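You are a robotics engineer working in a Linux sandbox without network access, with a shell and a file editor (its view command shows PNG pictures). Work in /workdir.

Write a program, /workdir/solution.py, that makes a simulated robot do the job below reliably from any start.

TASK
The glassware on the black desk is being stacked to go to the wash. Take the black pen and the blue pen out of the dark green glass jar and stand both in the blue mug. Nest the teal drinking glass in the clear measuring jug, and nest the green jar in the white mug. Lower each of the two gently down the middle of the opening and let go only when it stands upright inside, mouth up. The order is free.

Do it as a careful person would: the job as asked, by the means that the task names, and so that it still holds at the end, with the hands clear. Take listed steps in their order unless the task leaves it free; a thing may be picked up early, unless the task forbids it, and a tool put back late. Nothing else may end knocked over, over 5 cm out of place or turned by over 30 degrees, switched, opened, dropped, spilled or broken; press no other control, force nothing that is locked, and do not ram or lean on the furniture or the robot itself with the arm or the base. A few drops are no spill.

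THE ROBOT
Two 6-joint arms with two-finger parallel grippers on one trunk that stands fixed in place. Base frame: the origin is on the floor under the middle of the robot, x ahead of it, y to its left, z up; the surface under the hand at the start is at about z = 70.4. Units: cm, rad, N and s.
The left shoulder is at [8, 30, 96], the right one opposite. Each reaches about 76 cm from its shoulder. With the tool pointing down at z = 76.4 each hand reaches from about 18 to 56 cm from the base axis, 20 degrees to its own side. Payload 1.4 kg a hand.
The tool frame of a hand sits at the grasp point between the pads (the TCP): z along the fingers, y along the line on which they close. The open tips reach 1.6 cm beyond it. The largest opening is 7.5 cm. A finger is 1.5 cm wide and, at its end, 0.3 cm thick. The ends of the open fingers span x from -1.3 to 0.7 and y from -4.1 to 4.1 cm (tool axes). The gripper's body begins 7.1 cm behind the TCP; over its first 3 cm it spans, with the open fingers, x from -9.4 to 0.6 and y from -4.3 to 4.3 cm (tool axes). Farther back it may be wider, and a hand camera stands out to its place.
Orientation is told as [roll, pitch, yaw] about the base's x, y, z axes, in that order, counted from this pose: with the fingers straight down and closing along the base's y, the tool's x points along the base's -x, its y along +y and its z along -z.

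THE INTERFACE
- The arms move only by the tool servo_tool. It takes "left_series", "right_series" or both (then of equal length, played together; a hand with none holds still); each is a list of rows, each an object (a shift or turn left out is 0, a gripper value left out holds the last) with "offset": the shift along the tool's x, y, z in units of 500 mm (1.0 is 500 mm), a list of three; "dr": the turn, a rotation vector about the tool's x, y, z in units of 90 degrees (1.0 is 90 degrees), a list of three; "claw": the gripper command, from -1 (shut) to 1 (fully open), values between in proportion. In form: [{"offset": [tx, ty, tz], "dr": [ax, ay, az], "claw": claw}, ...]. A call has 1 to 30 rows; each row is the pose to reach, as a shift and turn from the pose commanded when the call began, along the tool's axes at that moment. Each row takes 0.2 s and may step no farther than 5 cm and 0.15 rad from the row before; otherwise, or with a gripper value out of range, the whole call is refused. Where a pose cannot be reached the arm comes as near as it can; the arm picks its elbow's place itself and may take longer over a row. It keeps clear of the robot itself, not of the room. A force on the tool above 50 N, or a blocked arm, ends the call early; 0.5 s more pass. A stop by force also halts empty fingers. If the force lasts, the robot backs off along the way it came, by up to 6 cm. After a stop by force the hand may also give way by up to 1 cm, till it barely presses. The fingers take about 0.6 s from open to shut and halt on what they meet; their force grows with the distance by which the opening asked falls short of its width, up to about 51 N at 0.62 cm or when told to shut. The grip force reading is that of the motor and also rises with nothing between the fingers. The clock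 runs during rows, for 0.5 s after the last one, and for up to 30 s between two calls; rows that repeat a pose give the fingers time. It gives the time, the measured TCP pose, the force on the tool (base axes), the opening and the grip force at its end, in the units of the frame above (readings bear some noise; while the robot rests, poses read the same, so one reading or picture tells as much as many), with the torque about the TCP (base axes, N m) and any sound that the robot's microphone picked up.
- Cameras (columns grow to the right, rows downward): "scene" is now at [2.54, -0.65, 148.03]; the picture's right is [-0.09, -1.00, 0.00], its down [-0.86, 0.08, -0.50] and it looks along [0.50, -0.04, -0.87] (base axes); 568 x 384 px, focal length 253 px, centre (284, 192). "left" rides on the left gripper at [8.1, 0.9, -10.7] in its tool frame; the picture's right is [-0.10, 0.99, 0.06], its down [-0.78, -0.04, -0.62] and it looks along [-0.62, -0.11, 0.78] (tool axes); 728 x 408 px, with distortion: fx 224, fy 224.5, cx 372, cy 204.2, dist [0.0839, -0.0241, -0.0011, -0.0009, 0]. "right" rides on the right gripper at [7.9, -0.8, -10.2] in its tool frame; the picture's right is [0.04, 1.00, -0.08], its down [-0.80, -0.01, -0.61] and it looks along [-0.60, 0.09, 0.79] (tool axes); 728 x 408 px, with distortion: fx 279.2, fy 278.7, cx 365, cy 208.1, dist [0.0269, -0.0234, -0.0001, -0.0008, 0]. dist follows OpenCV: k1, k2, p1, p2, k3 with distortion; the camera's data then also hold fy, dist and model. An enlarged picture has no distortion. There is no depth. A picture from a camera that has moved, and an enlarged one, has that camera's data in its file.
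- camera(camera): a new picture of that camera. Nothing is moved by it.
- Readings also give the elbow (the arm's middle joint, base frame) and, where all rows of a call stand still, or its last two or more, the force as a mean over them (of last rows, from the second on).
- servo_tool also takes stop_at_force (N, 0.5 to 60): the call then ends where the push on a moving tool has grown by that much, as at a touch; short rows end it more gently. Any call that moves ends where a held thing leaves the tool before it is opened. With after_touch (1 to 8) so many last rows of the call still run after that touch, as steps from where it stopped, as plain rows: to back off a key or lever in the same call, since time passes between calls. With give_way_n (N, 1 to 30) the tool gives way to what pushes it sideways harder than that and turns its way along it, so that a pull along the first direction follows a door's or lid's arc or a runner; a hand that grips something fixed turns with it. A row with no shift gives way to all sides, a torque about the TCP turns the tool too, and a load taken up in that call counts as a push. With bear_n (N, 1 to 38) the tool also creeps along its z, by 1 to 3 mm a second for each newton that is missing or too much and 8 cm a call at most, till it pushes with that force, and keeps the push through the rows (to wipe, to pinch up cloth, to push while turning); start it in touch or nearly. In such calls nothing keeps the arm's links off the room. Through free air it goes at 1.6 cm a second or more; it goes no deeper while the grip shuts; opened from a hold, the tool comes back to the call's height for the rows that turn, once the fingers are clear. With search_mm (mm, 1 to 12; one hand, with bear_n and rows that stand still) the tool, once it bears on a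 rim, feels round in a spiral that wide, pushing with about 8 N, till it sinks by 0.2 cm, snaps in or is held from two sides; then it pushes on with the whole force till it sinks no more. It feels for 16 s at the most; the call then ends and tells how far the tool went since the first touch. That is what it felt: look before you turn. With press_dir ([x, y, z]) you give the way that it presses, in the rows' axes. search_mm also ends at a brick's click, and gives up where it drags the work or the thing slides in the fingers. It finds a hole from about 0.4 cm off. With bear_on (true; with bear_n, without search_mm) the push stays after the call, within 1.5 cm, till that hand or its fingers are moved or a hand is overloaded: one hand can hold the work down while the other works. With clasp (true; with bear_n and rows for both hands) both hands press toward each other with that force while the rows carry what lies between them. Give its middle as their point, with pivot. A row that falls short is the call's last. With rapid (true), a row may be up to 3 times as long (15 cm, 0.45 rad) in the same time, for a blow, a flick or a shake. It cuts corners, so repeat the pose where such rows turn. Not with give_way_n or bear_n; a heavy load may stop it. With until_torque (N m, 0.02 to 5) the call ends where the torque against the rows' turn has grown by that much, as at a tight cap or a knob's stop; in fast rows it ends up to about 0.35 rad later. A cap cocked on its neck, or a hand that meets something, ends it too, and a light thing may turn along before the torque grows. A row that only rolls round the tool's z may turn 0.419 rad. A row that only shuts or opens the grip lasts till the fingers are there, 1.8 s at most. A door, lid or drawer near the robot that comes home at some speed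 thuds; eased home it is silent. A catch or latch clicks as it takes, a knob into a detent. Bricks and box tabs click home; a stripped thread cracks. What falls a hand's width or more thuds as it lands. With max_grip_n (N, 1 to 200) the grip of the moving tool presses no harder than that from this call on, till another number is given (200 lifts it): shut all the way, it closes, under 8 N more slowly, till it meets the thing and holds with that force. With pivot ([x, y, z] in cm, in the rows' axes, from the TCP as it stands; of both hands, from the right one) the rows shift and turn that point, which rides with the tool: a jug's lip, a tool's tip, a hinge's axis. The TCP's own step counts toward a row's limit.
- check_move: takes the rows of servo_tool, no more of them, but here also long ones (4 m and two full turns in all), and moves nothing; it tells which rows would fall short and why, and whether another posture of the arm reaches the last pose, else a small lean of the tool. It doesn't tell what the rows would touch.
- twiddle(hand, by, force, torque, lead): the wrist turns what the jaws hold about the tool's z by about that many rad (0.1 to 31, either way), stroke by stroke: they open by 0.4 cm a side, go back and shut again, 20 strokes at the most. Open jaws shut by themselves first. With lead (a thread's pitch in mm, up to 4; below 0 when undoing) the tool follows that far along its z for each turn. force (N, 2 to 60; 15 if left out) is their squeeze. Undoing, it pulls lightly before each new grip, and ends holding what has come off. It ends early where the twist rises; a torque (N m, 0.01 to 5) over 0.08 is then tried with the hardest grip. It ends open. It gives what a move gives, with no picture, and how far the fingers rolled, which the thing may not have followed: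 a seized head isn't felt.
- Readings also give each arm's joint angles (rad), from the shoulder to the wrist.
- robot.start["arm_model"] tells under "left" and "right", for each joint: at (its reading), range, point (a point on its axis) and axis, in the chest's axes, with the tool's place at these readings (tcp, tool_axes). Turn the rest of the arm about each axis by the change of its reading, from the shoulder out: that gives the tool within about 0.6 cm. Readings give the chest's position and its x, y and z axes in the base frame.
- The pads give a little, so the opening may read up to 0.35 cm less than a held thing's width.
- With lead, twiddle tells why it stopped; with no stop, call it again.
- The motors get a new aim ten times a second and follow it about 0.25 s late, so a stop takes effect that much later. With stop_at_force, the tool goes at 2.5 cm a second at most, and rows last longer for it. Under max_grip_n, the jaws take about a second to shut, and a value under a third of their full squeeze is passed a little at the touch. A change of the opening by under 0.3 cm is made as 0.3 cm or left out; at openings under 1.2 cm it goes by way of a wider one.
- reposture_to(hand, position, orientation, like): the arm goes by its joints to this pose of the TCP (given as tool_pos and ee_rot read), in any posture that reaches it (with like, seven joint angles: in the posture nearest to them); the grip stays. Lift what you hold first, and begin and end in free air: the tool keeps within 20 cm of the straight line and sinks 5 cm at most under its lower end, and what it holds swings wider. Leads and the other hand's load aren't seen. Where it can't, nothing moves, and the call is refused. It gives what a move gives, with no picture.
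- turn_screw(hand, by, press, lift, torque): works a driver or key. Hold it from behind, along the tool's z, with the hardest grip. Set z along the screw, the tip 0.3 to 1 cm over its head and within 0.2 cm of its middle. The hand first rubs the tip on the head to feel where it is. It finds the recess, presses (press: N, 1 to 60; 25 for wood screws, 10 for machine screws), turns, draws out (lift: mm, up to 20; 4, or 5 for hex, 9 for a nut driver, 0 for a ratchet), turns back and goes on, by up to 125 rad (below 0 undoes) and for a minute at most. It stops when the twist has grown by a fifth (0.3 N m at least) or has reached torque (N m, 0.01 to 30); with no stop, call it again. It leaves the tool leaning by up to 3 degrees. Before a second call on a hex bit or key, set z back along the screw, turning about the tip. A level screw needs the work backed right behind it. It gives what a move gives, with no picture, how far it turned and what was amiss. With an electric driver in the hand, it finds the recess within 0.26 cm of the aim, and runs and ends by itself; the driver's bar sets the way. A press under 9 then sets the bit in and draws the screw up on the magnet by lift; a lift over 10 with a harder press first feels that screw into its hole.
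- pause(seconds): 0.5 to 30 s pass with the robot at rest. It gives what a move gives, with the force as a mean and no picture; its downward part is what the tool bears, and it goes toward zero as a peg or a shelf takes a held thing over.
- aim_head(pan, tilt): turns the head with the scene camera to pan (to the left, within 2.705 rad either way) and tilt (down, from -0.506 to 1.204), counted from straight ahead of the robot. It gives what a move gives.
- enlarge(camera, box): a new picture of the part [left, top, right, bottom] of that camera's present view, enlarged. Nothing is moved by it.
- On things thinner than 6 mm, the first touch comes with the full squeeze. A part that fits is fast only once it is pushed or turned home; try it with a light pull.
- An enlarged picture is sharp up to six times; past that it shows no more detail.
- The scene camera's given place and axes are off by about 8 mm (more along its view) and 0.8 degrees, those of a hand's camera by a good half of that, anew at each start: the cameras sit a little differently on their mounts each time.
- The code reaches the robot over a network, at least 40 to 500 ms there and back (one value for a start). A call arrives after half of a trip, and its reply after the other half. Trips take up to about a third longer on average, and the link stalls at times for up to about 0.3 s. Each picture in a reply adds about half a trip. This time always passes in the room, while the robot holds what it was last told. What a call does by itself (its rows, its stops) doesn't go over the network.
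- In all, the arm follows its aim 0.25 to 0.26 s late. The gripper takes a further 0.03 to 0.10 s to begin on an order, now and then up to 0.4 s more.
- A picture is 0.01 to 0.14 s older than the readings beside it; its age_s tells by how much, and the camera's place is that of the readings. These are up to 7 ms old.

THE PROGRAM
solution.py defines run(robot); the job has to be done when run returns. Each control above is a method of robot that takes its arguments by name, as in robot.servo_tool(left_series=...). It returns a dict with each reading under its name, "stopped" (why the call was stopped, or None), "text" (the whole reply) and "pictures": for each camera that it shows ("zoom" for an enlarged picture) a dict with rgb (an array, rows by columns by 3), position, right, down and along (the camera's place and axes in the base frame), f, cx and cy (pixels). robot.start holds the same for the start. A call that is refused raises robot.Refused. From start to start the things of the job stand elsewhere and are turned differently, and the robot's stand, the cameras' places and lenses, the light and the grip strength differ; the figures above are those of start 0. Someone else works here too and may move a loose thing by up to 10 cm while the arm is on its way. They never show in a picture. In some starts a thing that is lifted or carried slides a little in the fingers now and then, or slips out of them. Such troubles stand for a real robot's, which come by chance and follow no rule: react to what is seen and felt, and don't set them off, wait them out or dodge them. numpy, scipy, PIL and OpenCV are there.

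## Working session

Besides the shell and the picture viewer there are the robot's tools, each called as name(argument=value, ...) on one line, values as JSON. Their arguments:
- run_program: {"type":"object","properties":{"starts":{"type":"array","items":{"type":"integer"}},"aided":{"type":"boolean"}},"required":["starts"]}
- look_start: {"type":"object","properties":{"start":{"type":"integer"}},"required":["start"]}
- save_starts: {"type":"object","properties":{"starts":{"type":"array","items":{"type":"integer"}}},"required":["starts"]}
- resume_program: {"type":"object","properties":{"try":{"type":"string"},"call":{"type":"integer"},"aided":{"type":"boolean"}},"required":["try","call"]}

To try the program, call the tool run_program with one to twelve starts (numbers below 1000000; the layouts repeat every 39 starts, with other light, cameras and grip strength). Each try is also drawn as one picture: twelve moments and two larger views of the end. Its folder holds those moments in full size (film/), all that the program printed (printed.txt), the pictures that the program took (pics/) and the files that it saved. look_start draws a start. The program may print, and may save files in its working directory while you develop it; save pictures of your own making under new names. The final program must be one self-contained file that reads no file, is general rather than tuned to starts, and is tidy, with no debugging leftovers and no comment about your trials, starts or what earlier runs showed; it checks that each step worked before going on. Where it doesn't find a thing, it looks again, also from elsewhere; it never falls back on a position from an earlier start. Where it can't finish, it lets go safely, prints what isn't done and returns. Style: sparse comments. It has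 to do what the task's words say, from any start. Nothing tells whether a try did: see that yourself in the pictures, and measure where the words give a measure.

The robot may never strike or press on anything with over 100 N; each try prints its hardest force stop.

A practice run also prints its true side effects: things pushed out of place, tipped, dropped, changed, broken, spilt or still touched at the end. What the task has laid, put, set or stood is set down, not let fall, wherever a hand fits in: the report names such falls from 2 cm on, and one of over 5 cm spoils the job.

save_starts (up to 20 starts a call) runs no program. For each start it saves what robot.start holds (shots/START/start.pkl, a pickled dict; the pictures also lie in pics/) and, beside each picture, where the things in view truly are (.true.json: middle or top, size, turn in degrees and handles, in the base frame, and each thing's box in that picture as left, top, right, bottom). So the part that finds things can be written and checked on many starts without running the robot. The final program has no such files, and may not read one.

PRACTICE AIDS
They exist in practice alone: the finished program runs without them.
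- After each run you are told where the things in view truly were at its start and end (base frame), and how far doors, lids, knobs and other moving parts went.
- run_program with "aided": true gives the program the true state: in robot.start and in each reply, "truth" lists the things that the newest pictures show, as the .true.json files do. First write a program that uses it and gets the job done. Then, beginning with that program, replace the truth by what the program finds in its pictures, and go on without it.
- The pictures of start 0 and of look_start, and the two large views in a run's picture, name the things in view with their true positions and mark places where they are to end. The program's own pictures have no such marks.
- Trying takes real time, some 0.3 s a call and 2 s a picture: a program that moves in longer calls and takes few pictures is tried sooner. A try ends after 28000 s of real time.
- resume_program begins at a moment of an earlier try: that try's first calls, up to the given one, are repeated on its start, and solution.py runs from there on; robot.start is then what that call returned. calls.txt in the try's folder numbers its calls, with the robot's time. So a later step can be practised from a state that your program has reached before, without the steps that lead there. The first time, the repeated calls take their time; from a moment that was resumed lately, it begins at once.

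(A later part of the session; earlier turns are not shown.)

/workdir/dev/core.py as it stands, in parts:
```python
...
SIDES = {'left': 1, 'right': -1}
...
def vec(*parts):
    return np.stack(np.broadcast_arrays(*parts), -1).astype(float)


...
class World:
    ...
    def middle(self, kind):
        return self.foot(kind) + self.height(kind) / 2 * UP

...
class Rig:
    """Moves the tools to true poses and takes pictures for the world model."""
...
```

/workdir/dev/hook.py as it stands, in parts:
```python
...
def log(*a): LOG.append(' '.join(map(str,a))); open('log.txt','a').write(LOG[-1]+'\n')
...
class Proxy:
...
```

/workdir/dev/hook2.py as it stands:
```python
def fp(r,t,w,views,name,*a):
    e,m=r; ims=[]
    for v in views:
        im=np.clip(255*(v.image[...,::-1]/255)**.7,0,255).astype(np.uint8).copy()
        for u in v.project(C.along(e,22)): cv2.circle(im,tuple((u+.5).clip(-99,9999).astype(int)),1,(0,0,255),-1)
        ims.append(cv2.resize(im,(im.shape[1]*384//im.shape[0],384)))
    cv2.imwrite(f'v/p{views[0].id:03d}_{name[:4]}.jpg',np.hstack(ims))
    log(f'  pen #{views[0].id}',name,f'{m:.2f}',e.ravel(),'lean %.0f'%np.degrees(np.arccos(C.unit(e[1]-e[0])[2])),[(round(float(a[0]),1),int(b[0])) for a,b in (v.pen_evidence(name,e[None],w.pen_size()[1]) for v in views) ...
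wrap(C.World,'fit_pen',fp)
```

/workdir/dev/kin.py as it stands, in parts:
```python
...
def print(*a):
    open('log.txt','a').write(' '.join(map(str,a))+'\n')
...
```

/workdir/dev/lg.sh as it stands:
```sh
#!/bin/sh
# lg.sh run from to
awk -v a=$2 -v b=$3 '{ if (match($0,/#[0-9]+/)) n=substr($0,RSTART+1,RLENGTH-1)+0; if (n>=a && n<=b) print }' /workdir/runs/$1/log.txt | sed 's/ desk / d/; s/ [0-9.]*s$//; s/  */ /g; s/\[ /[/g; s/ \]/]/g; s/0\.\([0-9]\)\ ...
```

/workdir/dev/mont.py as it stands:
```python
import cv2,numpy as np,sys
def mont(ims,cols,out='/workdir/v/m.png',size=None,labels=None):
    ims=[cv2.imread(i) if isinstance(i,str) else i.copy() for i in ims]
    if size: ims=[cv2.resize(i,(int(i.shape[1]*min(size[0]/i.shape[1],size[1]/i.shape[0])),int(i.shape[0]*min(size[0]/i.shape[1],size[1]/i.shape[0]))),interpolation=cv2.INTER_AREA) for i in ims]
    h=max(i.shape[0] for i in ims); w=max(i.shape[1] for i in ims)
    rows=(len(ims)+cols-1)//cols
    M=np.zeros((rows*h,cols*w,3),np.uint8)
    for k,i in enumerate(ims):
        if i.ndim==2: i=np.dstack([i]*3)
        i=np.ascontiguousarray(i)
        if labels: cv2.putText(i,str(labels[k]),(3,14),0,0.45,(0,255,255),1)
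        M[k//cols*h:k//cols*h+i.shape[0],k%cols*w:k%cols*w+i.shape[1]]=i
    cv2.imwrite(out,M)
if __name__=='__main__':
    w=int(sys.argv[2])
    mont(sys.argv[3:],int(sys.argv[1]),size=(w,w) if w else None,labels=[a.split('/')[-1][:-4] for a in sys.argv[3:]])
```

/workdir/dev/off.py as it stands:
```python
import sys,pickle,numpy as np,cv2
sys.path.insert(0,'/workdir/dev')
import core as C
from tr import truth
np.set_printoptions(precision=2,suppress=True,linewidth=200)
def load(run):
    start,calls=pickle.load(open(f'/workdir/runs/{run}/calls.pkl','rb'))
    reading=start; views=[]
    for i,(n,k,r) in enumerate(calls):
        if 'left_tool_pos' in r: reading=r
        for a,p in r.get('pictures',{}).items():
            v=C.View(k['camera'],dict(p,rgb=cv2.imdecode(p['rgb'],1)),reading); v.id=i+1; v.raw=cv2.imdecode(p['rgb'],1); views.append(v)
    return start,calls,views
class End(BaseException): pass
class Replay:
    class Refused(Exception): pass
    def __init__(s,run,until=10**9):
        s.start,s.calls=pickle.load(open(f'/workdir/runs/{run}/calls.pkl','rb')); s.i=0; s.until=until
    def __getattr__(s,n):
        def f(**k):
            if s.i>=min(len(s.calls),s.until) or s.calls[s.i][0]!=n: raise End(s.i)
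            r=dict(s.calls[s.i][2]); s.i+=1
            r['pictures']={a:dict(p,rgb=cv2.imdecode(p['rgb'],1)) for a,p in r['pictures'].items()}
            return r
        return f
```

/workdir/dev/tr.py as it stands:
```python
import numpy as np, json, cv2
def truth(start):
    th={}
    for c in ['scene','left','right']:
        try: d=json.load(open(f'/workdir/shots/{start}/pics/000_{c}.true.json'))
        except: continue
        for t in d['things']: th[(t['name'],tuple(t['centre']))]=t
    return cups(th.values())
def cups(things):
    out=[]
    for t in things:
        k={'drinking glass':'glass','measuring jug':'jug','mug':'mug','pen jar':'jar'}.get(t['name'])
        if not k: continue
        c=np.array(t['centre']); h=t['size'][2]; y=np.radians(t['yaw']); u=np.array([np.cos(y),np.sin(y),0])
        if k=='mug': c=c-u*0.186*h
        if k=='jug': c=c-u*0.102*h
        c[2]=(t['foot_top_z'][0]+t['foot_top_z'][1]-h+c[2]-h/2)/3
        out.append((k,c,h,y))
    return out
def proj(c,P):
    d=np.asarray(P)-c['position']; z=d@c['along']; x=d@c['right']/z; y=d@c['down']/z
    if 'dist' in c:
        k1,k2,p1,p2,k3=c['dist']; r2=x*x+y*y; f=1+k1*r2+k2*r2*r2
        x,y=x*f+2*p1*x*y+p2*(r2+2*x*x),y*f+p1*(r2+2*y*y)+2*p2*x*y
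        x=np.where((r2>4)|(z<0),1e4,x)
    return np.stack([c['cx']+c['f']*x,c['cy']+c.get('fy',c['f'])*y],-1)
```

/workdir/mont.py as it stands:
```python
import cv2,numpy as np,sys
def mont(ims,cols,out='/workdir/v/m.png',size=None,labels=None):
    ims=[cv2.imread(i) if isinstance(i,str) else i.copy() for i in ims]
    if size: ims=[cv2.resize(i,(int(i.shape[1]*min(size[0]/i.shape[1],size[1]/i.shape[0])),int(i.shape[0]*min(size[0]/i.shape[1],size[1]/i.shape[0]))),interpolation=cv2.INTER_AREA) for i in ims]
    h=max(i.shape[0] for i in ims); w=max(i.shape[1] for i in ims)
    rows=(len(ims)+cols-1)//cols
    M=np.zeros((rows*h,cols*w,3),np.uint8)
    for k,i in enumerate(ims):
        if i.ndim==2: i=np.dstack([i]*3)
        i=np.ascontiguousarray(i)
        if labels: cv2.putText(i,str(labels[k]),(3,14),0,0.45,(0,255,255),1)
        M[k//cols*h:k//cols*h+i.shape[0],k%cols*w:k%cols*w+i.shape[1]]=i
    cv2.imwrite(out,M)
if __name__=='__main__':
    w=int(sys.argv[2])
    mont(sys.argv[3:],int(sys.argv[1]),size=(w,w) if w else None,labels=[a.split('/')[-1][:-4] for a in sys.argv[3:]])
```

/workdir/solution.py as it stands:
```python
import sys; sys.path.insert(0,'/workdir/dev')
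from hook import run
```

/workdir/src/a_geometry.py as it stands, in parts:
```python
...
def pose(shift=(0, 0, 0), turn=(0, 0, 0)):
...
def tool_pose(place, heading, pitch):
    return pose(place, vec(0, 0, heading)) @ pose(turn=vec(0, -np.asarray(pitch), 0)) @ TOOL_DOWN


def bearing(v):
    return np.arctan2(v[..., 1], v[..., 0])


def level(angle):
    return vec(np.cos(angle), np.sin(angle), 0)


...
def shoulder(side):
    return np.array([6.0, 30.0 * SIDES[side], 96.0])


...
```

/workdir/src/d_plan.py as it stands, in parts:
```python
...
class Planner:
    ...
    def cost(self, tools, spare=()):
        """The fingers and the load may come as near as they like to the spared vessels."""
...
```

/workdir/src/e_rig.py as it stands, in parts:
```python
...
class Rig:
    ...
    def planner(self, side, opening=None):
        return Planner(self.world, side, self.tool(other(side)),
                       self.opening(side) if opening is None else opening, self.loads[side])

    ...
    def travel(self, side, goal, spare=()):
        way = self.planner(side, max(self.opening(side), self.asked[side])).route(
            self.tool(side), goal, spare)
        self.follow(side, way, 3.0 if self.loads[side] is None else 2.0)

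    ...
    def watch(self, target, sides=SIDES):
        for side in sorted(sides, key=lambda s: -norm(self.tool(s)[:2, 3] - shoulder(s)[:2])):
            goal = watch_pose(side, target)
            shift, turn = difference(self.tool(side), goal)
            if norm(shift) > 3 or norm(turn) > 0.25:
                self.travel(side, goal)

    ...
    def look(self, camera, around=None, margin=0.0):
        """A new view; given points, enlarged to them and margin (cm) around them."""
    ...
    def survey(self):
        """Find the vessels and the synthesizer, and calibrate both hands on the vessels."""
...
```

```bash
cd /workdir && cat > dev/tt.py <<'E'
from off import *
run,name,a,b=sys.argv[1],sys.argv[2],int(sys.argv[3]),int(sys.argv[4])
start,calls=pickle.load(open(f'/workdir/runs/{run}/calls.pkl','rb')); last=None
for i in range(a-1,min(b,len(calls))):
    n,k,r=calls[i]
    t=[(x['centre'],x.get('tilt'),x.get('foot_top_z',[0])[0]) for x in r.get('truth',[]) if x['name'] in name.split(',')]
    if t!=last: print(i+1,str(t).replace(',',''))
    last=t
E
sh dev/lg.sh 012_start0 225 262 150 | grep -v -e nudge; cd dev; python3 tt.py 012_start0 'pen jar,mug' 215 262
```

```text
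 obs #227 scene f1381 blue:.88/26 jar:.50/8 white:.84/37 d70.31
 obs #228 left f324 glass:.90/21 blue:.87/30 jar:.81/21 jug:.28/18 d70.31 [-0.1 0.3 -0.5 0.4 0.6 0.2]
 obs #229 right f768 glass:1.00/15 blue:.66/32 jar:.93/29 white:.79/48 jug:1.00/17 d70.31 [0.2 0. 0.3 -0.3 0.1 -0.3]
 . #229 held [-0.94 0.6 10.07] [-1.58 0.01 0.] [-0.05 0.01 0.18 -0.03 -0.02 11.17] 1.15
 settled #234 left [0.11 -0.09 0.11] [-0.2 -0.5 0.1] F [3.4, -2.9, -4.6]
 obs #235 scene f1381 blue:.82/28 white:.83/36 d70.31
 obs #236 left f320 glass:.68/22 blue:.90/29 jar:.81/21 jug:.29/21 d70.31 [-0.5 0.1 -0.8 0.3 0.8 -0.1]
 obs #237 right f777 glass:1.00/15 blue:.66/32 jar:.97/30 white:.78/46 jug:1.00/16 d70.32 [0.3 0.1 0.3 -0.3 0.1 -0.3]
 . #237 held [-0.26 -0.1 9.72] [-0.35 0.42 0.] [-0.02 -0.15 0.2 -0.04 -0.03 11.17] 1.15
 settled #238 left [0.07 0.02 0.11] [0. -0.3 -0.1] F [-1.2, -0.9, 2.0]
 obs #239 scene f1387 blue:.81/27 white:.84/32 d70.32
 obs #240 left f319 glass:.60/25 blue:.83/30 jar:.71/21 jug:.35/23 d70.32 [-0.7 -0.2 -1. 0.1 0.6 -0.3]
 obs #241 right f810 glass:1.00/15 blue:.72/32 jar:.97/29 white:.78/45 jug:.94/16 d70.32 [0.4 0.1 0.3 -0.3 0.1 -0.3]
 . #241 held [-0.12 -0.04 8.63] [-0.16 0.12 0.] [-0. -0.13 0.23 -0.04 -0.03 11.17] 1.15
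 settled #242 left [0.07 -0. 0.13] [-0. -0.2 -0.2] F [-3.1, 2.2, -3.3]
 . #242 held [-0.11 0.01 8.57] [0.04 0.19 -0.] [-0. -0.13 0.23 -0.04 -0.03 11.17] 1.13
 . #243 descend [0.03 0.1 0.03] [-0.81 0.3 -0.93] [-0.6, -0.2, 0.7]
 . #244 descend [-0.03 0.04 -0.11] [-0.8 0.36 -1.01] [1.1, 0.4, 0.1]
 . #245 descend [0. 0.03 0.1] [-0.78 0.38 -0.84] [-0.1, -0.9, 1.4]
 . #246 descend [0.04 0.01 -0.09] [-0.74 0.37 -0.94] [0.0, -0.9, 0.9]
 . #247 descend [-0.03 0.02 -0.05] [-0.75 0.37 -0.91] [1.5, -2.7, -1.2]
 . #248 descend [-0.05 -0.16 0.13] [-0.77 0.16 -0.74] [-1.5, 1.8, 1.8]
 obs #249 scene f1387 blue:.85/26 d70.32
 obs #250 left f319 glass:.90/29 blue:.92/24 jar:.67/12 white:.88/16 jug:.31/26 d70.31 [-0.5 -0.1 -0.4 0.3 0.3 -0.1]
 obs #251 right f1079 glass:1.00/12 blue:.55/11 jar:.50/8 white:.73/45 jug:1.00/10 d70.32 [0.5 0. 0.3 -0.3 0.1 -0.3]
 . #251 held [0.02 -0.22 1.12] [-0.34 -0.38 0.] [-0. -0.13 0.23 -0.04 -0.03 11.17] 1.13
 . #252 descend [0.07 0.01 0.09] [-0.75 0.2 -0.73] [-0.8, -0.3, 1.1]
 . #253 descend [0.05 -0.08 0.03] [-0.69 0.12 -0.7] [0.9, 0.2, 1.6]
 . #254 descend [0.07 -0.07 0.05] [-0.63 0.06 -0.64] [-1.0, -0.8, 0.7]
 . #255 descend [0.13 -0.15 0.42] [-0.54 -0.07 -0.23] [-2.4, -0.2, 1.3]
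 . #255 held [0.25 -0.26 -0.3] [-0.62 -0.68 0.] [-0. -0.13 0.23 -0.04 -0.03 11.17] 1.1
 grip #256 left 2.2 -> 2.21 0.0
 route left [43. 7. 88.] [38. 15. 94.] [32. 24. 100.] [27. 32. 106.] head -0.73 pitch 0.60
 obs #260 scene f1394 blue:.77/26 jar:.48/23 white:.82/45 d70.32
 obs #261 left f941 glass:1.00/27 blue:.61/23 jar:.73/22 white:.80/45 jug:.75/24 d70.32 [-0.3 -0.3 0. 0.1 -0.1 -0.2]
 obs #262 right f1133 glass:1.00/12 blue:.56/9 jar:.36/22 white:.82/45 jug:1.00/10 d70.32 [0.5 0.1 0.2 -0.3 0.1 -0.3]
END glass[39.85 -16.13 70.77 13.42] blue[57.64 -4.57 70.32 8.83] jar[43.67 9.95 71.25 11.17] white[43.84 9.82 70.32 8.82] jug[39.86 -16.19 70.32 14.99
215 [([57.9 -3.1 74.8] 0 70.4) ([70.9 5.9 75.9] 0 70.4) ([45.2 10.2 74.8] 0 70.4)]
218 [([57.9 -3.1 74.8] 0 70.4) ([70.8 6.2 76.0] 1 70.3) ([45.2 10.2 74.8] 0 70.4)]
220 [([57.9 -3.1 74.8] 0 70.4) ([70.3 6.4 76.0] 1 70.3) ([45.2 10.2 74.8] 0 70.4)]
221 [([57.9 -3.1 74.8] 0 70.4) ([70.4 6.2 79.0] 1 73.3) ([45.2 10.2 74.8] 0 70.4)]
222 [([57.9 -3.1 74.8] 0 70.4) ([70.4 6.2 79.0] 1 73.4) ([45.2 10.2 74.8] 0 70.4)]
225 [([57.9 -3.1 74.8] 0 70.4) ([42.5 10.6 87.0] 1 81.4) ([45.2 10.2 74.8] 0 70.4)]
230 [([57.9 -3.1 74.8] 0 70.4) ([43.1 10.1 86.5] 3 80.7) ([45.2 10.2 74.8] 0 70.4)]
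231 [([57.9 -3.1 74.8] 0 70.4) ([43.4 9.8 86.8] 3 81.0) ([45.2 10.2 74.8] 0 70.4)]
232 [([57.9 -3.1 74.8] 0 70.4) ([43.3 9.7 86.7] 2 80.9) ([45.2 10.2 74.8] 0 70.4)]
233 [([57.9 -3.1 74.8] 0 70.4) ([43.2 9.7 86.6] 2 80.9) ([45.2 10.2 74.8] 0 70.4)]
234 [([57.9 -3.1 74.8] 0 70.4) ([43.2 9.7 86.7] 2 81.0) ([45.2 10.2 74.8] 0 70.4)]
238 [([57.9 -3.1 74.8] 0 70.4) ([43.4 9.8 85.6] 2 79.9) ([45.2 10.2 74.8] 0 70.4)]
242 [([57.9 -3.1 74.8] 0 70.4) ([43.4 9.8 85.5] 3 79.8) ([45.2 10.2 74.8] 0 70.4)]
243 [([57.9 -3.1 74.8] 0 70.4) ([43.5 9.9 84.3] 3 78.6) ([45.2 10.2 74.8] 0 70.4)]
244 [([57.9 -3.1 74.8] 0 70.4) ([43.5 10.0 82.9] 3 77.2) ([45.2 10.3 74.8] 0 70.4)]
245 [([57.9 -3.1 74.8] 0 70.4) ([43.5 9.9 81.9] 2 76.1) ([45.2 10.3 74.8] 0 70.4)]
246 [([57.9 -3.1 74.8] 0 70.4) ([43.6 9.9 80.4] 3 74.7) ([45.2 10.3 74.8] 0 70.4)]
247 [([57.9 -3.1 74.8] 0 70.4) ([43.5 9.9 79.2] 3 73.5) ([45.2 10.3 74.8] 0 70.4)]
248 [([57.9 -3.1 74.8] 0 70.4) ([43.7 9.8 78.1] 2 72.4) ([45.4 10.0 74.8] 0 70.4)]
252 [([57.9 -3.1 74.8] 0 70.4) ([43.7 9.7 77.7] 2 72.0) ([45.4 9.9 74.8] 0 70.4)]
253 [([57.9 -3.1 74.8] 0 70.4) ([43.7 9.7 77.2] 2 71.5) ([45.4 9.9 74.8] 0 70.4)]
254 [([57.9 -3.1 74.8] 0 70.4) ([43.7 9.7 76.8] 2 71.1) ([45.4 9.8 74.8] 0 70.4)]
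255 [([57.9 -3.1 74.8] 0 70.4) ([43.8 9.6 76.7] 2 70.9) ([45.6 9.7 74.8] 0 70.3)]
256 [([57.9 -3.1 74.8] 0 70.4) ([44.0 9.6 76.6] 0 71.0) ([45.7 9.7 74.8] 0 70.4)]
```

```bash
cd /workdir && sh dev/lg.sh 012_start2 176 262 150 | grep -v -e nudge; cd dev; python3 tt.py 012_start2 'pen jar' 170 262; cd ..;  sh dev/lg.sh 012_start0 98 125 150 | grep ' pen #'; python3 dev/mont.py 3 520 runs/012_start2/v/21[456].jpg runs/012_start2/v/20[0-9].jpg
```

```text
 obs #176 right f1171 glass:1.00/17 blue:.84/43 jar:.95/22 jug:.89/18 d68.38 [-0.5 1.6 0.2 0.4 -0.6 0.4]
 . #176 plan jar left 6.3 0.7 -1
 . #176 plan jar right 11.5 0.9 1
 route left [27. 32. 106.] [38. 24. 98.] [49. 15. 91.] [60. 6. 83.] head 0.17 pitch 0.70
 settled #177 left [-0.06 -0.09 -0.52] [0.1 -0. 0.3] F [-2.5, 1.7, 1.1]
 obs #178 scene f1248 glass:.92/13 blue:.86/42 jar:.00/21 jug:.82/11 d68.38
 obs #179 left f468 jar:.15/33 d68.38 [-0. 0. -0. -0. -0. -0.]
 obs #180 right f1171 glass:1.00/17 blue:.81/43 jar:.32/22 jug:.89/18 d68.38 [-0.5 1.6 0.2 0.4 -0.6 0.4]
>> #180 the green jar has been moved
 route left [60. 6. 84.] [49. 15. 91.] [38. 24. 99.] [27. 32. 106.] head -0.56 pitch 0.50
 obs #182 scene f1254 blue:.87/47 white:.95/56 d68.38
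 obs #183 left f1057 blue:.97/34 white:.86/56 d68.39 [-0. 0.2 -0.2 -0. -0. 0.]
 obs #184 right f1174 glass:1.00/14 blue:.83/42 white:.93/56 jug:.71/14 d68.39 [-0.5 1.6 0.2 0.4 -0.6 0.4]
 obs #185 scene f1248 glass:.92/13 blue:.86/42 jar:.04/48 jug:.82/11 d68.39
 obs #186 left f1402 blue:.88/24 jar:.00/37 d68.39 [0.1 0.2 -0.2 -0. -0. 0.]
 obs #187 right f1171 glass:1.00/17 blue:.79/43 jar:.32/22 jug:.89/18 d68.39 [-0.5 1.6 0.2 0.4 -0.6 0.4]
 cand #188 jar [[63.3, 12.9, 11.1]]
 obs #189 scene f1254 blue:.91/23 jar:.98/48 d68.39
 adopt jar True
 obs #190 scene f1248 blue:.90/21 jar:.98/48 d68.39
 obs #191 left f1393 blue:.81/26 jar:.81/42 d68.39 [-0.3 0.3 -0.2 -0. -0.4 -0.1]
 obs #192 right f1170 glass:1.00/13 blue:.76/38 jar:1.00/33 jug:1.00/14 d68.40 [-0.4 1.6 0.2 0.5 -0.7 0.4]
 obs #193 scene f1248 blue:.90/21 jar:.98/48 d68.40
 obs #194 left f1404 blue:.81/26 jar:.88/42 d68.40 [-0.4 0.3 -0.3 0. -0.5 -0.2]
 obs #195 right f1170 glass:1.00/13 blue:.79/38 jar:.97/33 jug:.93/14 d68.40 [-0.4 1.6 0.1 0.5 -0.7 0.5]
 . #195 plan jar left 21.9 0.95 -1
 . #195 plan jar right 20.0 1.1 1
 route right [27. -30. 106.] [39. -14. 99.] [56. 7. 91.] [61. 14. 83.] head 0.97 pitch 1.10
 settled #197 right [-0.05 0.02 0.26] [0.1 0. 0.2] F [4.9, 2.4, -1.1]
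 obs #198 scene f1248 blue:.86/21 jar:1.00/25 d68.40
 obs #199 left f1404 blue:.85/26 jar:.89/35 d68.40 [-0.5 0.3 -0.4 0. -0.6 -0.2]
 obs #200 right f398 jar:.27/26 d68.40 [-0. 0. 0. 0. -0. 0.]
 settled #201 right [-0.01 0.07 0.31] [-0. -0.1 0.1] F [-3.3, -3.0, 2.8]
 . #202 descend [-0.15 -0. -0.42] [0.09 -0.22 0.63] [-7.0, -5.6, 1.9]
 . #203 descend [0.05 0.1 -0.12] [0.16 0.01 0.84] [3.8, 1.6, 0.0]
 . #204 descend [0.19 0.13 0.39] [0.11 0.05 0.88] [-14.1, -9.4, 5.6]
 settled #209 right [-0.19 -0.12 -0.29] [-0.4 0.6 0.1] F [6.7, 4.5, 0.7]
 grip #210 right 0 -> 0.62 51.7
 grip #211 right 0 -> 0.62 52.1
 obs #214 scene f1254 blue:.79/29 jar:.00/22 d68.40
 obs #215 left f1404 blue:.83/24 jar:.03/30 d68.40 [-0.5 0.3 -0.4 0. -0.6 -0.2]
 obs #216 right f313 jar:.33/21 d68.40 [-0. 0. 0. 0. -0. 0.]
>> #216 the green jar did not come along
Traceback (most recent call last):
 File "/workdir/dev/hook.py", line 54, in run
 try: C.run(Proxy(robot))
 ~~~~~^^^^^^^^^^^^^^
 File "/workdir/dev/core.py", line 1405, in run
 job.attempt(job.nest, 'jar', 'white')
 ~~~~~~~~~~~^^^^^^^^^^^^^^^^^^^^^^^^^^
 File "/workdir/dev/core.py", line 1389, in attempt
 return step(*things)
 File "/workdir/dev/core.py", line 1263, in nest
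 self.lower_vessel(self.pick_vessel(kind, target), kind, target)
 ~~~~~~~~~~~~~~~~^^^^^^^^^^^^^^
 File "/workdir/dev/core.py", line 1225, in pick_vessel
 raise Setback('the %s did not come along' % NAMES[kind])
core.Setback: the green jar did not come along

END glass[40.89 -7.06 68.81 12.36] blue[46.09 14.6 68.4 8.77] jar[0. 0. 68.4 11.1] white[34.95 16.73 68.4 8.76] jug[40.58 -6.98 68.4 13.78] real
170 [([59.3 8.6 73.7] 0 68.1)]
177 [([63.3 12.4 73.7] 0 68.1)]
206 [([63.2 12.3 73.7] 0 68.1)]
208 [([63.1 12.2 73.7] 0 68.1)]
210 [([65.3 14.4 74.3] 20 67.6)]
212 [([64.8 14.0 74.2] 18 67.7)]
213 [([63.6 13.2 74.2] 14 67.9)]
 pen #100 blue pen 0.99 [71.01 4.77 71.3 71.56 4.5 85.23] lean 3 [(11.3, 10), (9.6, 9), (8.7, 7)]
 pen #100 black pen 0.86 [69.95 7.33 71.3 70.05 7.26 85.24] lean 1 [(7.2, 8), (8.4, 7), (7.7, 8)]
 pen #105 blue pen 0.82 [70.63 4.17 71.31 71.54 4.53 85.22] lean 4 [(0.0, 0), (6.3, 7), (8.5, 7)]
 pen #105 black pen 0.88 [69.19 7.26 71.31 71.08 8.93 85.02] lean 10 [(0.0, 0), (8.0, 6), (6.2, 6)]
 pen #109 blue pen 0.99 [71.22 4.65 71.31 71.5 4.54 85.26] lean 1 [(11.4, 10), (9.8, 9), (8.7, 7)]
 pen #109 black pen 0.86 [70.05 7.33 71.31 70.07 7.26 85.26] lean 0 [(8.2, 9), (8.3, 7), (7.6, 8)]
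 pen #114 blue pen 0.82 [70.82 4.19 71.31 71.55 4.51 85.24] lean 3 [(0.0, 0), (6.3, 7), (8.5, 7)]
 pen #114 black pen 0.87 [70.17 7.98 71.31 70.87 8.73 85.23] lean 4 [(0.0, 0), (7.9, 6), (6.0, 6)]
 pen #118 blue pen 0.98 [71.03 4.64 71.31 71.52 4.53 85.26] lean 2 [(11.3, 10), (9.5, 9), (8.7, 7)]
 pen #118 black pen 0.85 [70.59 7.29 71.31 70.04 7.27 85.26] lean 2 [(8.2, 9), (8.1, 7), (7.5, 8)]
 pen #123 blue pen 0.81 [70.63 4.28 71.32 71.55 4.49 85.24] lean 4 [(0.0, 0), (6.0, 7), (8.5, 7)]
 pen #123 black pen 0.72 [71.31 8.15 71.32 70.65 7.81 85.26] lean 3 [(0.0, 0), (5.6, 7), (8.1, 8)]
```

View /workdir/v/m.png

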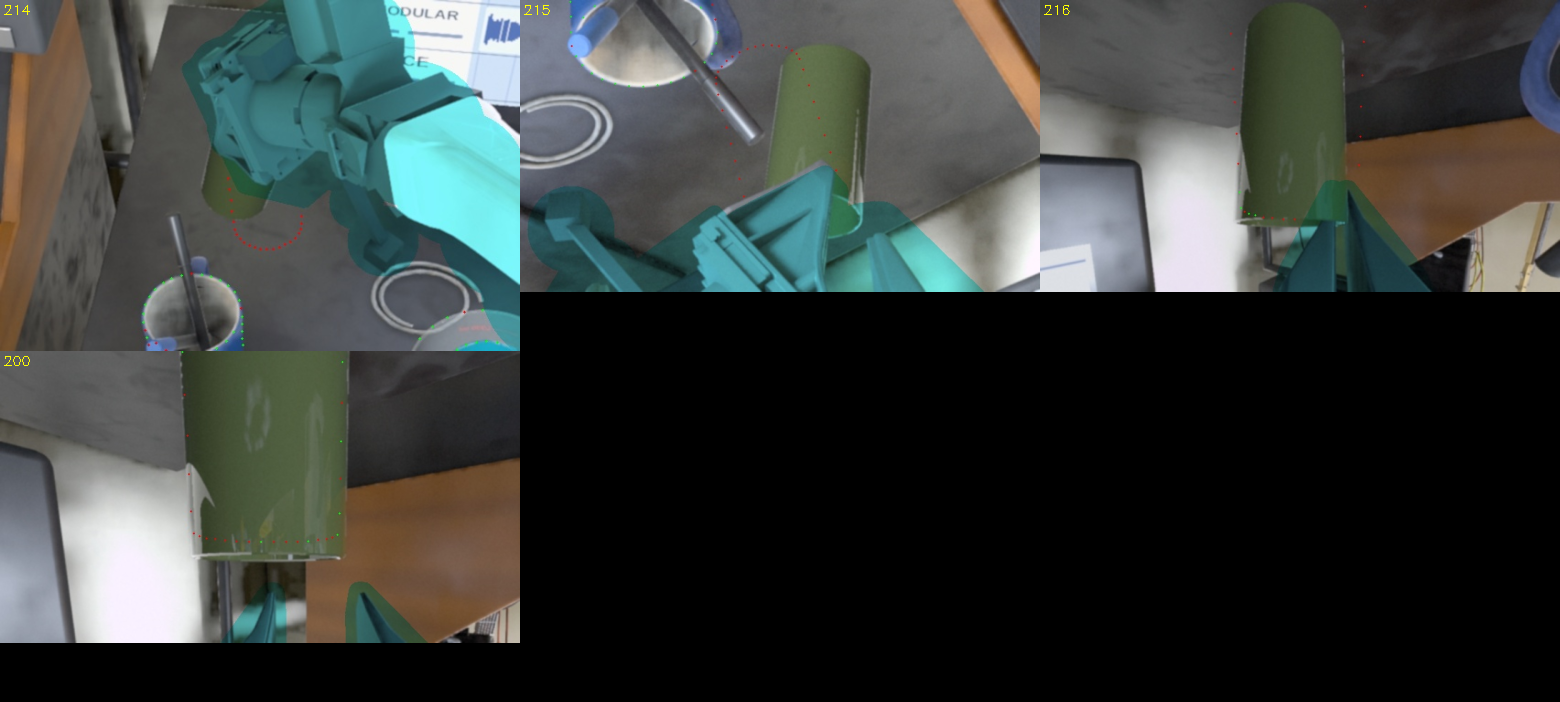

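```bash
cd /workdir && python3 dev/mont.py 3 520 runs/012_start0/v/{228,229,236,237,223,224}.jpg && cp v/m.png v/m1.png && python3 dev/mont.py 1 1560 runs/012_start0/v/p105_blac.jpg runs/012_start0/v/p123_blac.jpg; sh dev/lg.sh 012_start0 98 125 150 | grep 'obs #'; grep mount runs/012_start*/log.txt
```

```text
 obs #100 scene f1387 blue:.83/30 jar:.88/48 d70.47
 obs #101 left f1079 blue:.90/51 jar:.71/48 d70.47 [-0.1 -0. 0.4 -0.5 -1. -0.6]
 obs #102 right f1200 blue:.96/27 jar:.69/29 jug:.88/8 d70.47 [-0.1 0.5 0.2 0.4 0.1 0.5]
 obs #105 scene f1387 blue:.87/30 jar:1.00/10 d70.47
 obs #106 left f395 jar:.50/22 d70.47 [-0. -0. 0. -0. -0. -0.]
 obs #107 right f1200 blue:.96/27 jar:.59/29 d70.47 [-0.2 0.4 0.1 0.4 0.1 0.5]
 obs #109 scene f1387 blue:.83/30 jar:.88/48 d70.47
 obs #110 left f1072 blue:.86/50 jar:.67/48 d70.47 [-0.1 -0.2 0.3 -0.4 -0.6 -0.5]
 obs #111 right f1200 blue:.93/27 jar:.62/29 d70.47 [-0.2 0.3 0.1 0.5 0.1 0.5]
 obs #114 scene f1387 blue:.83/30 jar:.88/8 d70.47
 obs #115 left f396 jar:.48/21 d70.47 [-0. -0. 0. -0. -0. -0.]
 obs #116 right f1200 blue:.89/27 jar:.55/29 d70.47 [-0.2 0.2 0.1 0.5 0.1 0.5]
 obs #118 scene f1387 blue:.83/30 jar:.88/48 d70.48
 obs #119 left f1072 blue:.88/50 jar:.67/48 d70.47 [-0. -0.1 0.2 -0.3 -0.6 -0.4]
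 obs #120 right f1192 blue:.96/28 jar:.69/29 jug:.88/8 d70.48 [-0.3 0.1 0.1 0.5 0.1 0.5]
 obs #123 scene f1387 blue:.83/30 d70.48
 obs #124 left f389 jar:.45/22 d70.48 [-0. -0. 0. -0. -0. -0.]
 obs #125 right f1200 blue:.89/27 jar:.52/29 d70.48 [-0.3 0.1 0.1 0.5 0.1 0.5]
runs/012_start0/log.txt:  mount right [-0.26 -0.16  0.09]
runs/012_start0/log.txt:  mount left [-0.19 -0.22  0.71]
runs/012_start2/log.txt:  mount left [-0.5   0.21  0.71]
runs/012_start2/log.txt:  mount right [-0.25 -0.21 -0.26]
```

View /workdir/v/m1.png

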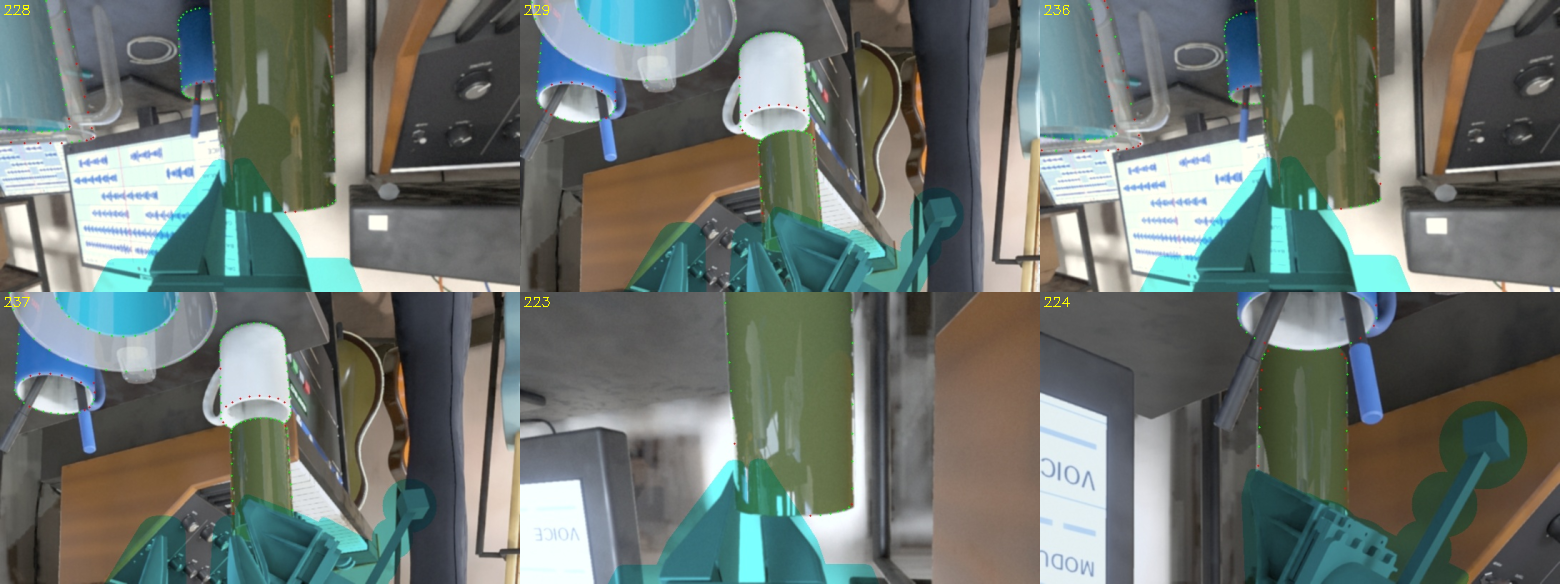

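View /workdir/v/m.png

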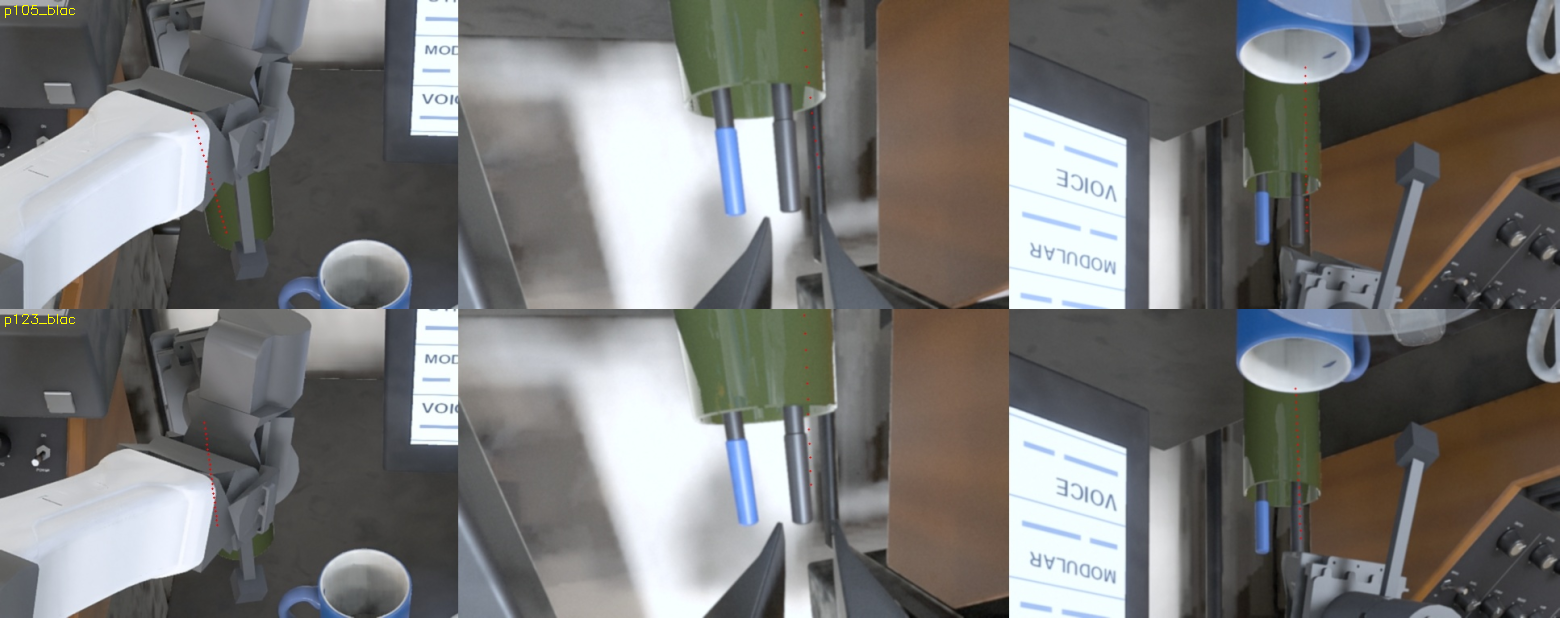

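```bash
cd /workdir/dev && wc -l cal2.py err.py err2.py cal.py && cat cal2.py err2.py | cut -c1-220; python3 err2.py 2>&1 | tail -40 | cut -c1-200
```

```text
  38 cal2.py
   7 err.py
  19 err2.py
  34 cal.py
  98 total
from cal import *; import vis
from scipy.sparse import lil_matrix
D=[]
for s in (3,8):
    L=pickle.load(open(f'/workdir/runs/004_start{s}/log.pkl','rb')); C=named(s)
    V=[View(p) for p in L[1:]]; X=[np.r_[0,0,0,coarse(V[0],C,.015)[3:]]]+[align(v,C,False)[0] for v in V[5:]]
    D.append((V,C,np.array(X)))
x=np.concatenate([TUMBLER,MUG,SHAPE['jug'],[0,0]]+[np.r_[np.zeros(15),X.ravel()] for V,C,X in D]); n1=(len(x)-14)//2
def unpack(x):
    TUMBLER[:]=x[:4]; MUG[:]=x[4:8]; SHAPE['jug'][:]=x[8:12]; out=[]
    for i,(V,C,X) in enumerate(D):
        o=14+i*n1; y=x[o:o+n1]; C2=[(k,f+[y[3*j],y[3*j+1],0],h+y[3*j+2]) for j,(k,f,h) in enumerate(C)]
        for j,v in enumerate(V):
            m=max(0,j-4); setp(v,y[15+6*m:21+6*m]); out.append((v,C2,o,o+15+6*m,j<5))
    return out
for reach in (8,5,3,3):
    EE=[[edges(v,k,f,h,reach if zoom else 3,[c for c in C if c[0]!=k]) for k,f,h in C] for v,C,_,_,zoom in unpack(x)]
    def res(x,sp=None):
        R=[];n=0
        for (v,C,o,ov,zoom),E in zip(unpack(x),EE):
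            for j,((k,f,h),e) in enumerate(zip(C,E)):
                if not e['good'].any(): continue
                Q=outline(k,(v.pos-f)/h)[0]
                r=((np.sum((v.project(f+h*Q)-e['uv'])*e['n'],1)+x[12+(k=='white')])*e['w'])[e['good']]*(.6 if zoom else 1); R.append(r)
                if sp is not None: sp[n:n+len(r),np.r_[0:14,o+3*j:o+3*j+3,ov:ov+6]]=1; n+=len(r)
        for i in range(2):
            R.append(x[14+i*n1:29+i*n1]/np.tile([.03,.03,.01],5))
            if sp is not None: sp[np.arange(n,n+15),np.arange(14+i*n1,29+i*n1)]=1; n+=15
        return np.concatenate(R)
    sp=lil_matrix((len(res(x)),len(x))); res(x,sp)
    from scipy.optimize._numdiff import approx_derivative
    for it in range(5):
        r=res(x); J=approx_derivative(res,x,sparsity=sp,method='2-point',abs_step=1e-5).toarray(); w=1/(1+(r/(reach/5))**2); w[-30:]=1
        x=x-np.linalg.solve(J.T@(J*w[:,None])+1e-3*np.eye(len(x)),J.T@(w*r))
    print(np.round(x[:14],4).tolist(),np.median(abs(res(x))))
print([c[0] for c in D[0][1]],x[14:29],x[14+n1:29+n1])
out=[dict(cam=v.raw['cam'],read=v.raw['read'],pos0=v.pos0,R0=v.R0,pos=v.pos,R=v.R,s=o) for v,C,o,_,z in unpack(x)]
pickle.dump(out,open('poses.pkl','wb'))
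import pickle,numpy as np; from kin import pose,rotvec,ik,rot
np.set_printoptions(precision=2,suppress=True,linewidth=170,floatmode='fixed',sign=' ')
P=pickle.load(open('poses.pkl','rb'))
def axes(h,t,R):
    q,_=ik(h,t,R); A=rot([0,0,q[0]]); b=np.array([6,30 if h=='left' else -30,96.]); d=lambda s:A@[np.sin(s),0,np.cos(s)]
    sh=b+A@[2,0,0]; el=sh+26.4*d(q[1]); wr=el+25.23*d(q[1]+q[2]-.2405); s=q[1:4].sum(); W=wr+7.4*d(s)
    return np.array([[0,0,1],A[:,1],A[:,1],A[:,1],d(s-np.pi/2),R[:,2]]),np.array([b,sh,el,wr,W,W]),q
for s in sorted({p['s'] for p in P}):
  for h in('left','right'):
    A=[];b=[];A2=[];b2=[];qs=[];AX=[]
    for p in P:
        if p['s']!=s or p['cam']!=h: continue
        t,R=pose(p['read'],h); dR=p['R']@p['R0'].T; t2=p['pos']+dR@(t-p['pos0'])
        ax,pt,q=axes(h,t,R); qs.append(q); AX.append(ax)
        A.append(np.c_[ax.T,R]); b.append(np.degrees(rotvec(dR)))
        A2.append(np.c_[np.cross(ax,t-pt).T*np.pi/180,R,np.eye(3)]); b2.append(t2-t)
    for A,b,pr,sg in((A,b,np.r_[2,2,2,3,3,4,.4,.4,.4],.3),(A2,b2,np.r_[[.5]*6,[.5]*3,[.3]*3],.1)):
        A=np.vstack(A);b=np.concatenate(b); x=np.linalg.solve(A.T@A+np.diag((sg/pr)**2),A.T@b); r=(b-A@x).reshape(-1,3)
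        print(s,h[0],x,'res',r.std(0),abs(r).max().round(2))
14 l [ 0.22 -0.19 -0.19 -0.43  2.84 -1.82 -0.25 -0.05 -0.02] res [ 0.15  0.15  0.13] 0.31
14 l [-0.22 -0.05  0.22  0.42  0.48 -0.04  0.27 -0.51 -0.23  0.09 -0.01 -0.50] res [ 0.09  0.09  0.08] 0.24
14 r [ 0.30  0.33  0.33  0.73  0.46 -0.81  0.06 -0.04 -0.01] res [ 0.24  0.11  0.19] 0.42
14 r [-0.06 -0.29  0.62  1.22  0.20  0.02  0.09  0.26  0.06  0.46 -0.03 -0.28] res [ 0.12  0.11  0.06] 0.22
203 l [-0.00 -0.04 -0.04 -0.10  1.27 -0.86  0.25  0.08 -0.01] res [ 0.20  0.20  0.14] 0.38
203 l [-0.13 -0.08  0.37  0.01  0.15 -0.02  0.89 -0.32 -0.82  0.08  0.17 -0.38] res [ 0.08  0.10  0.11] 0.22
203 r [ 1.23  0.31  0.31  0.69 -3.75 -6.34 -0.13 -0.34 -0.06] res [ 0.45  0.14  0.22] 0.89
203 r [ 1.17  0.42  0.62  0.01 -1.25 -0.03 -0.19 -0.36 -0.24 -0.08 -0.09 -0.18] res [ 0.08  0.11  0.10] 0.29
```

```bash
cat > /workdir/dev/t5.py <<'E'
import hook as H, core as C, numpy as np, pickle
def run(robot):
    rig=C.Rig(H.Proxy(robot)); rng=np.random.default_rng(int(robot.start['left_tool_pos'][0]*100)); w=rig.world
    rig.survey(); first=len(H.CALLS)
    mid=np.mean([w.middle(k) for k in w.known],0)
    for side,sg in C.SIDES.items():
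        rig.watch(mid); p=rig.planner(side); n=4000
        sw=C.bearing(mid-C.shoulder(side))+rng.uniform(-.5,.5,n); r=rng.uniform(22,76,n)
        place=C.shoulder(side)+r[:,None]*C.level(sw); place[:,2]=w.desk+rng.uniform(17,36,n)
        T=C.tool_pose(place,sw+rng.uniform(-.6,.6,n),rng.uniform(.2,1.4,n))@C.pose(turn=C.vec(0,0,rng.uniform(-.3,.3,n)))
        ok=p.cost(T)<2; T,r=T[ok],r[ok]
        idx=sorted({int(abs(r-x).argmin()) for x in np.linspace(r.min(),r.max(),26)},key=lambda i:r[i])
        for i in idx:
            try: rig.travel(side,T[i]); rig.look(side)
            except C.Setback as e: H.log('>>',e)
    rig.watch(mid)
    pickle.dump((robot.start,H.CALLS),open('calls.pkl','wb')); pickle.dump((w,first),open('world.pkl','wb'))
E
cd /workdir && printf "import sys; sys.path.insert(0,'/workdir/dev')\nfrom t5 import run\n" > solution.py
```

```text
(no output)
```

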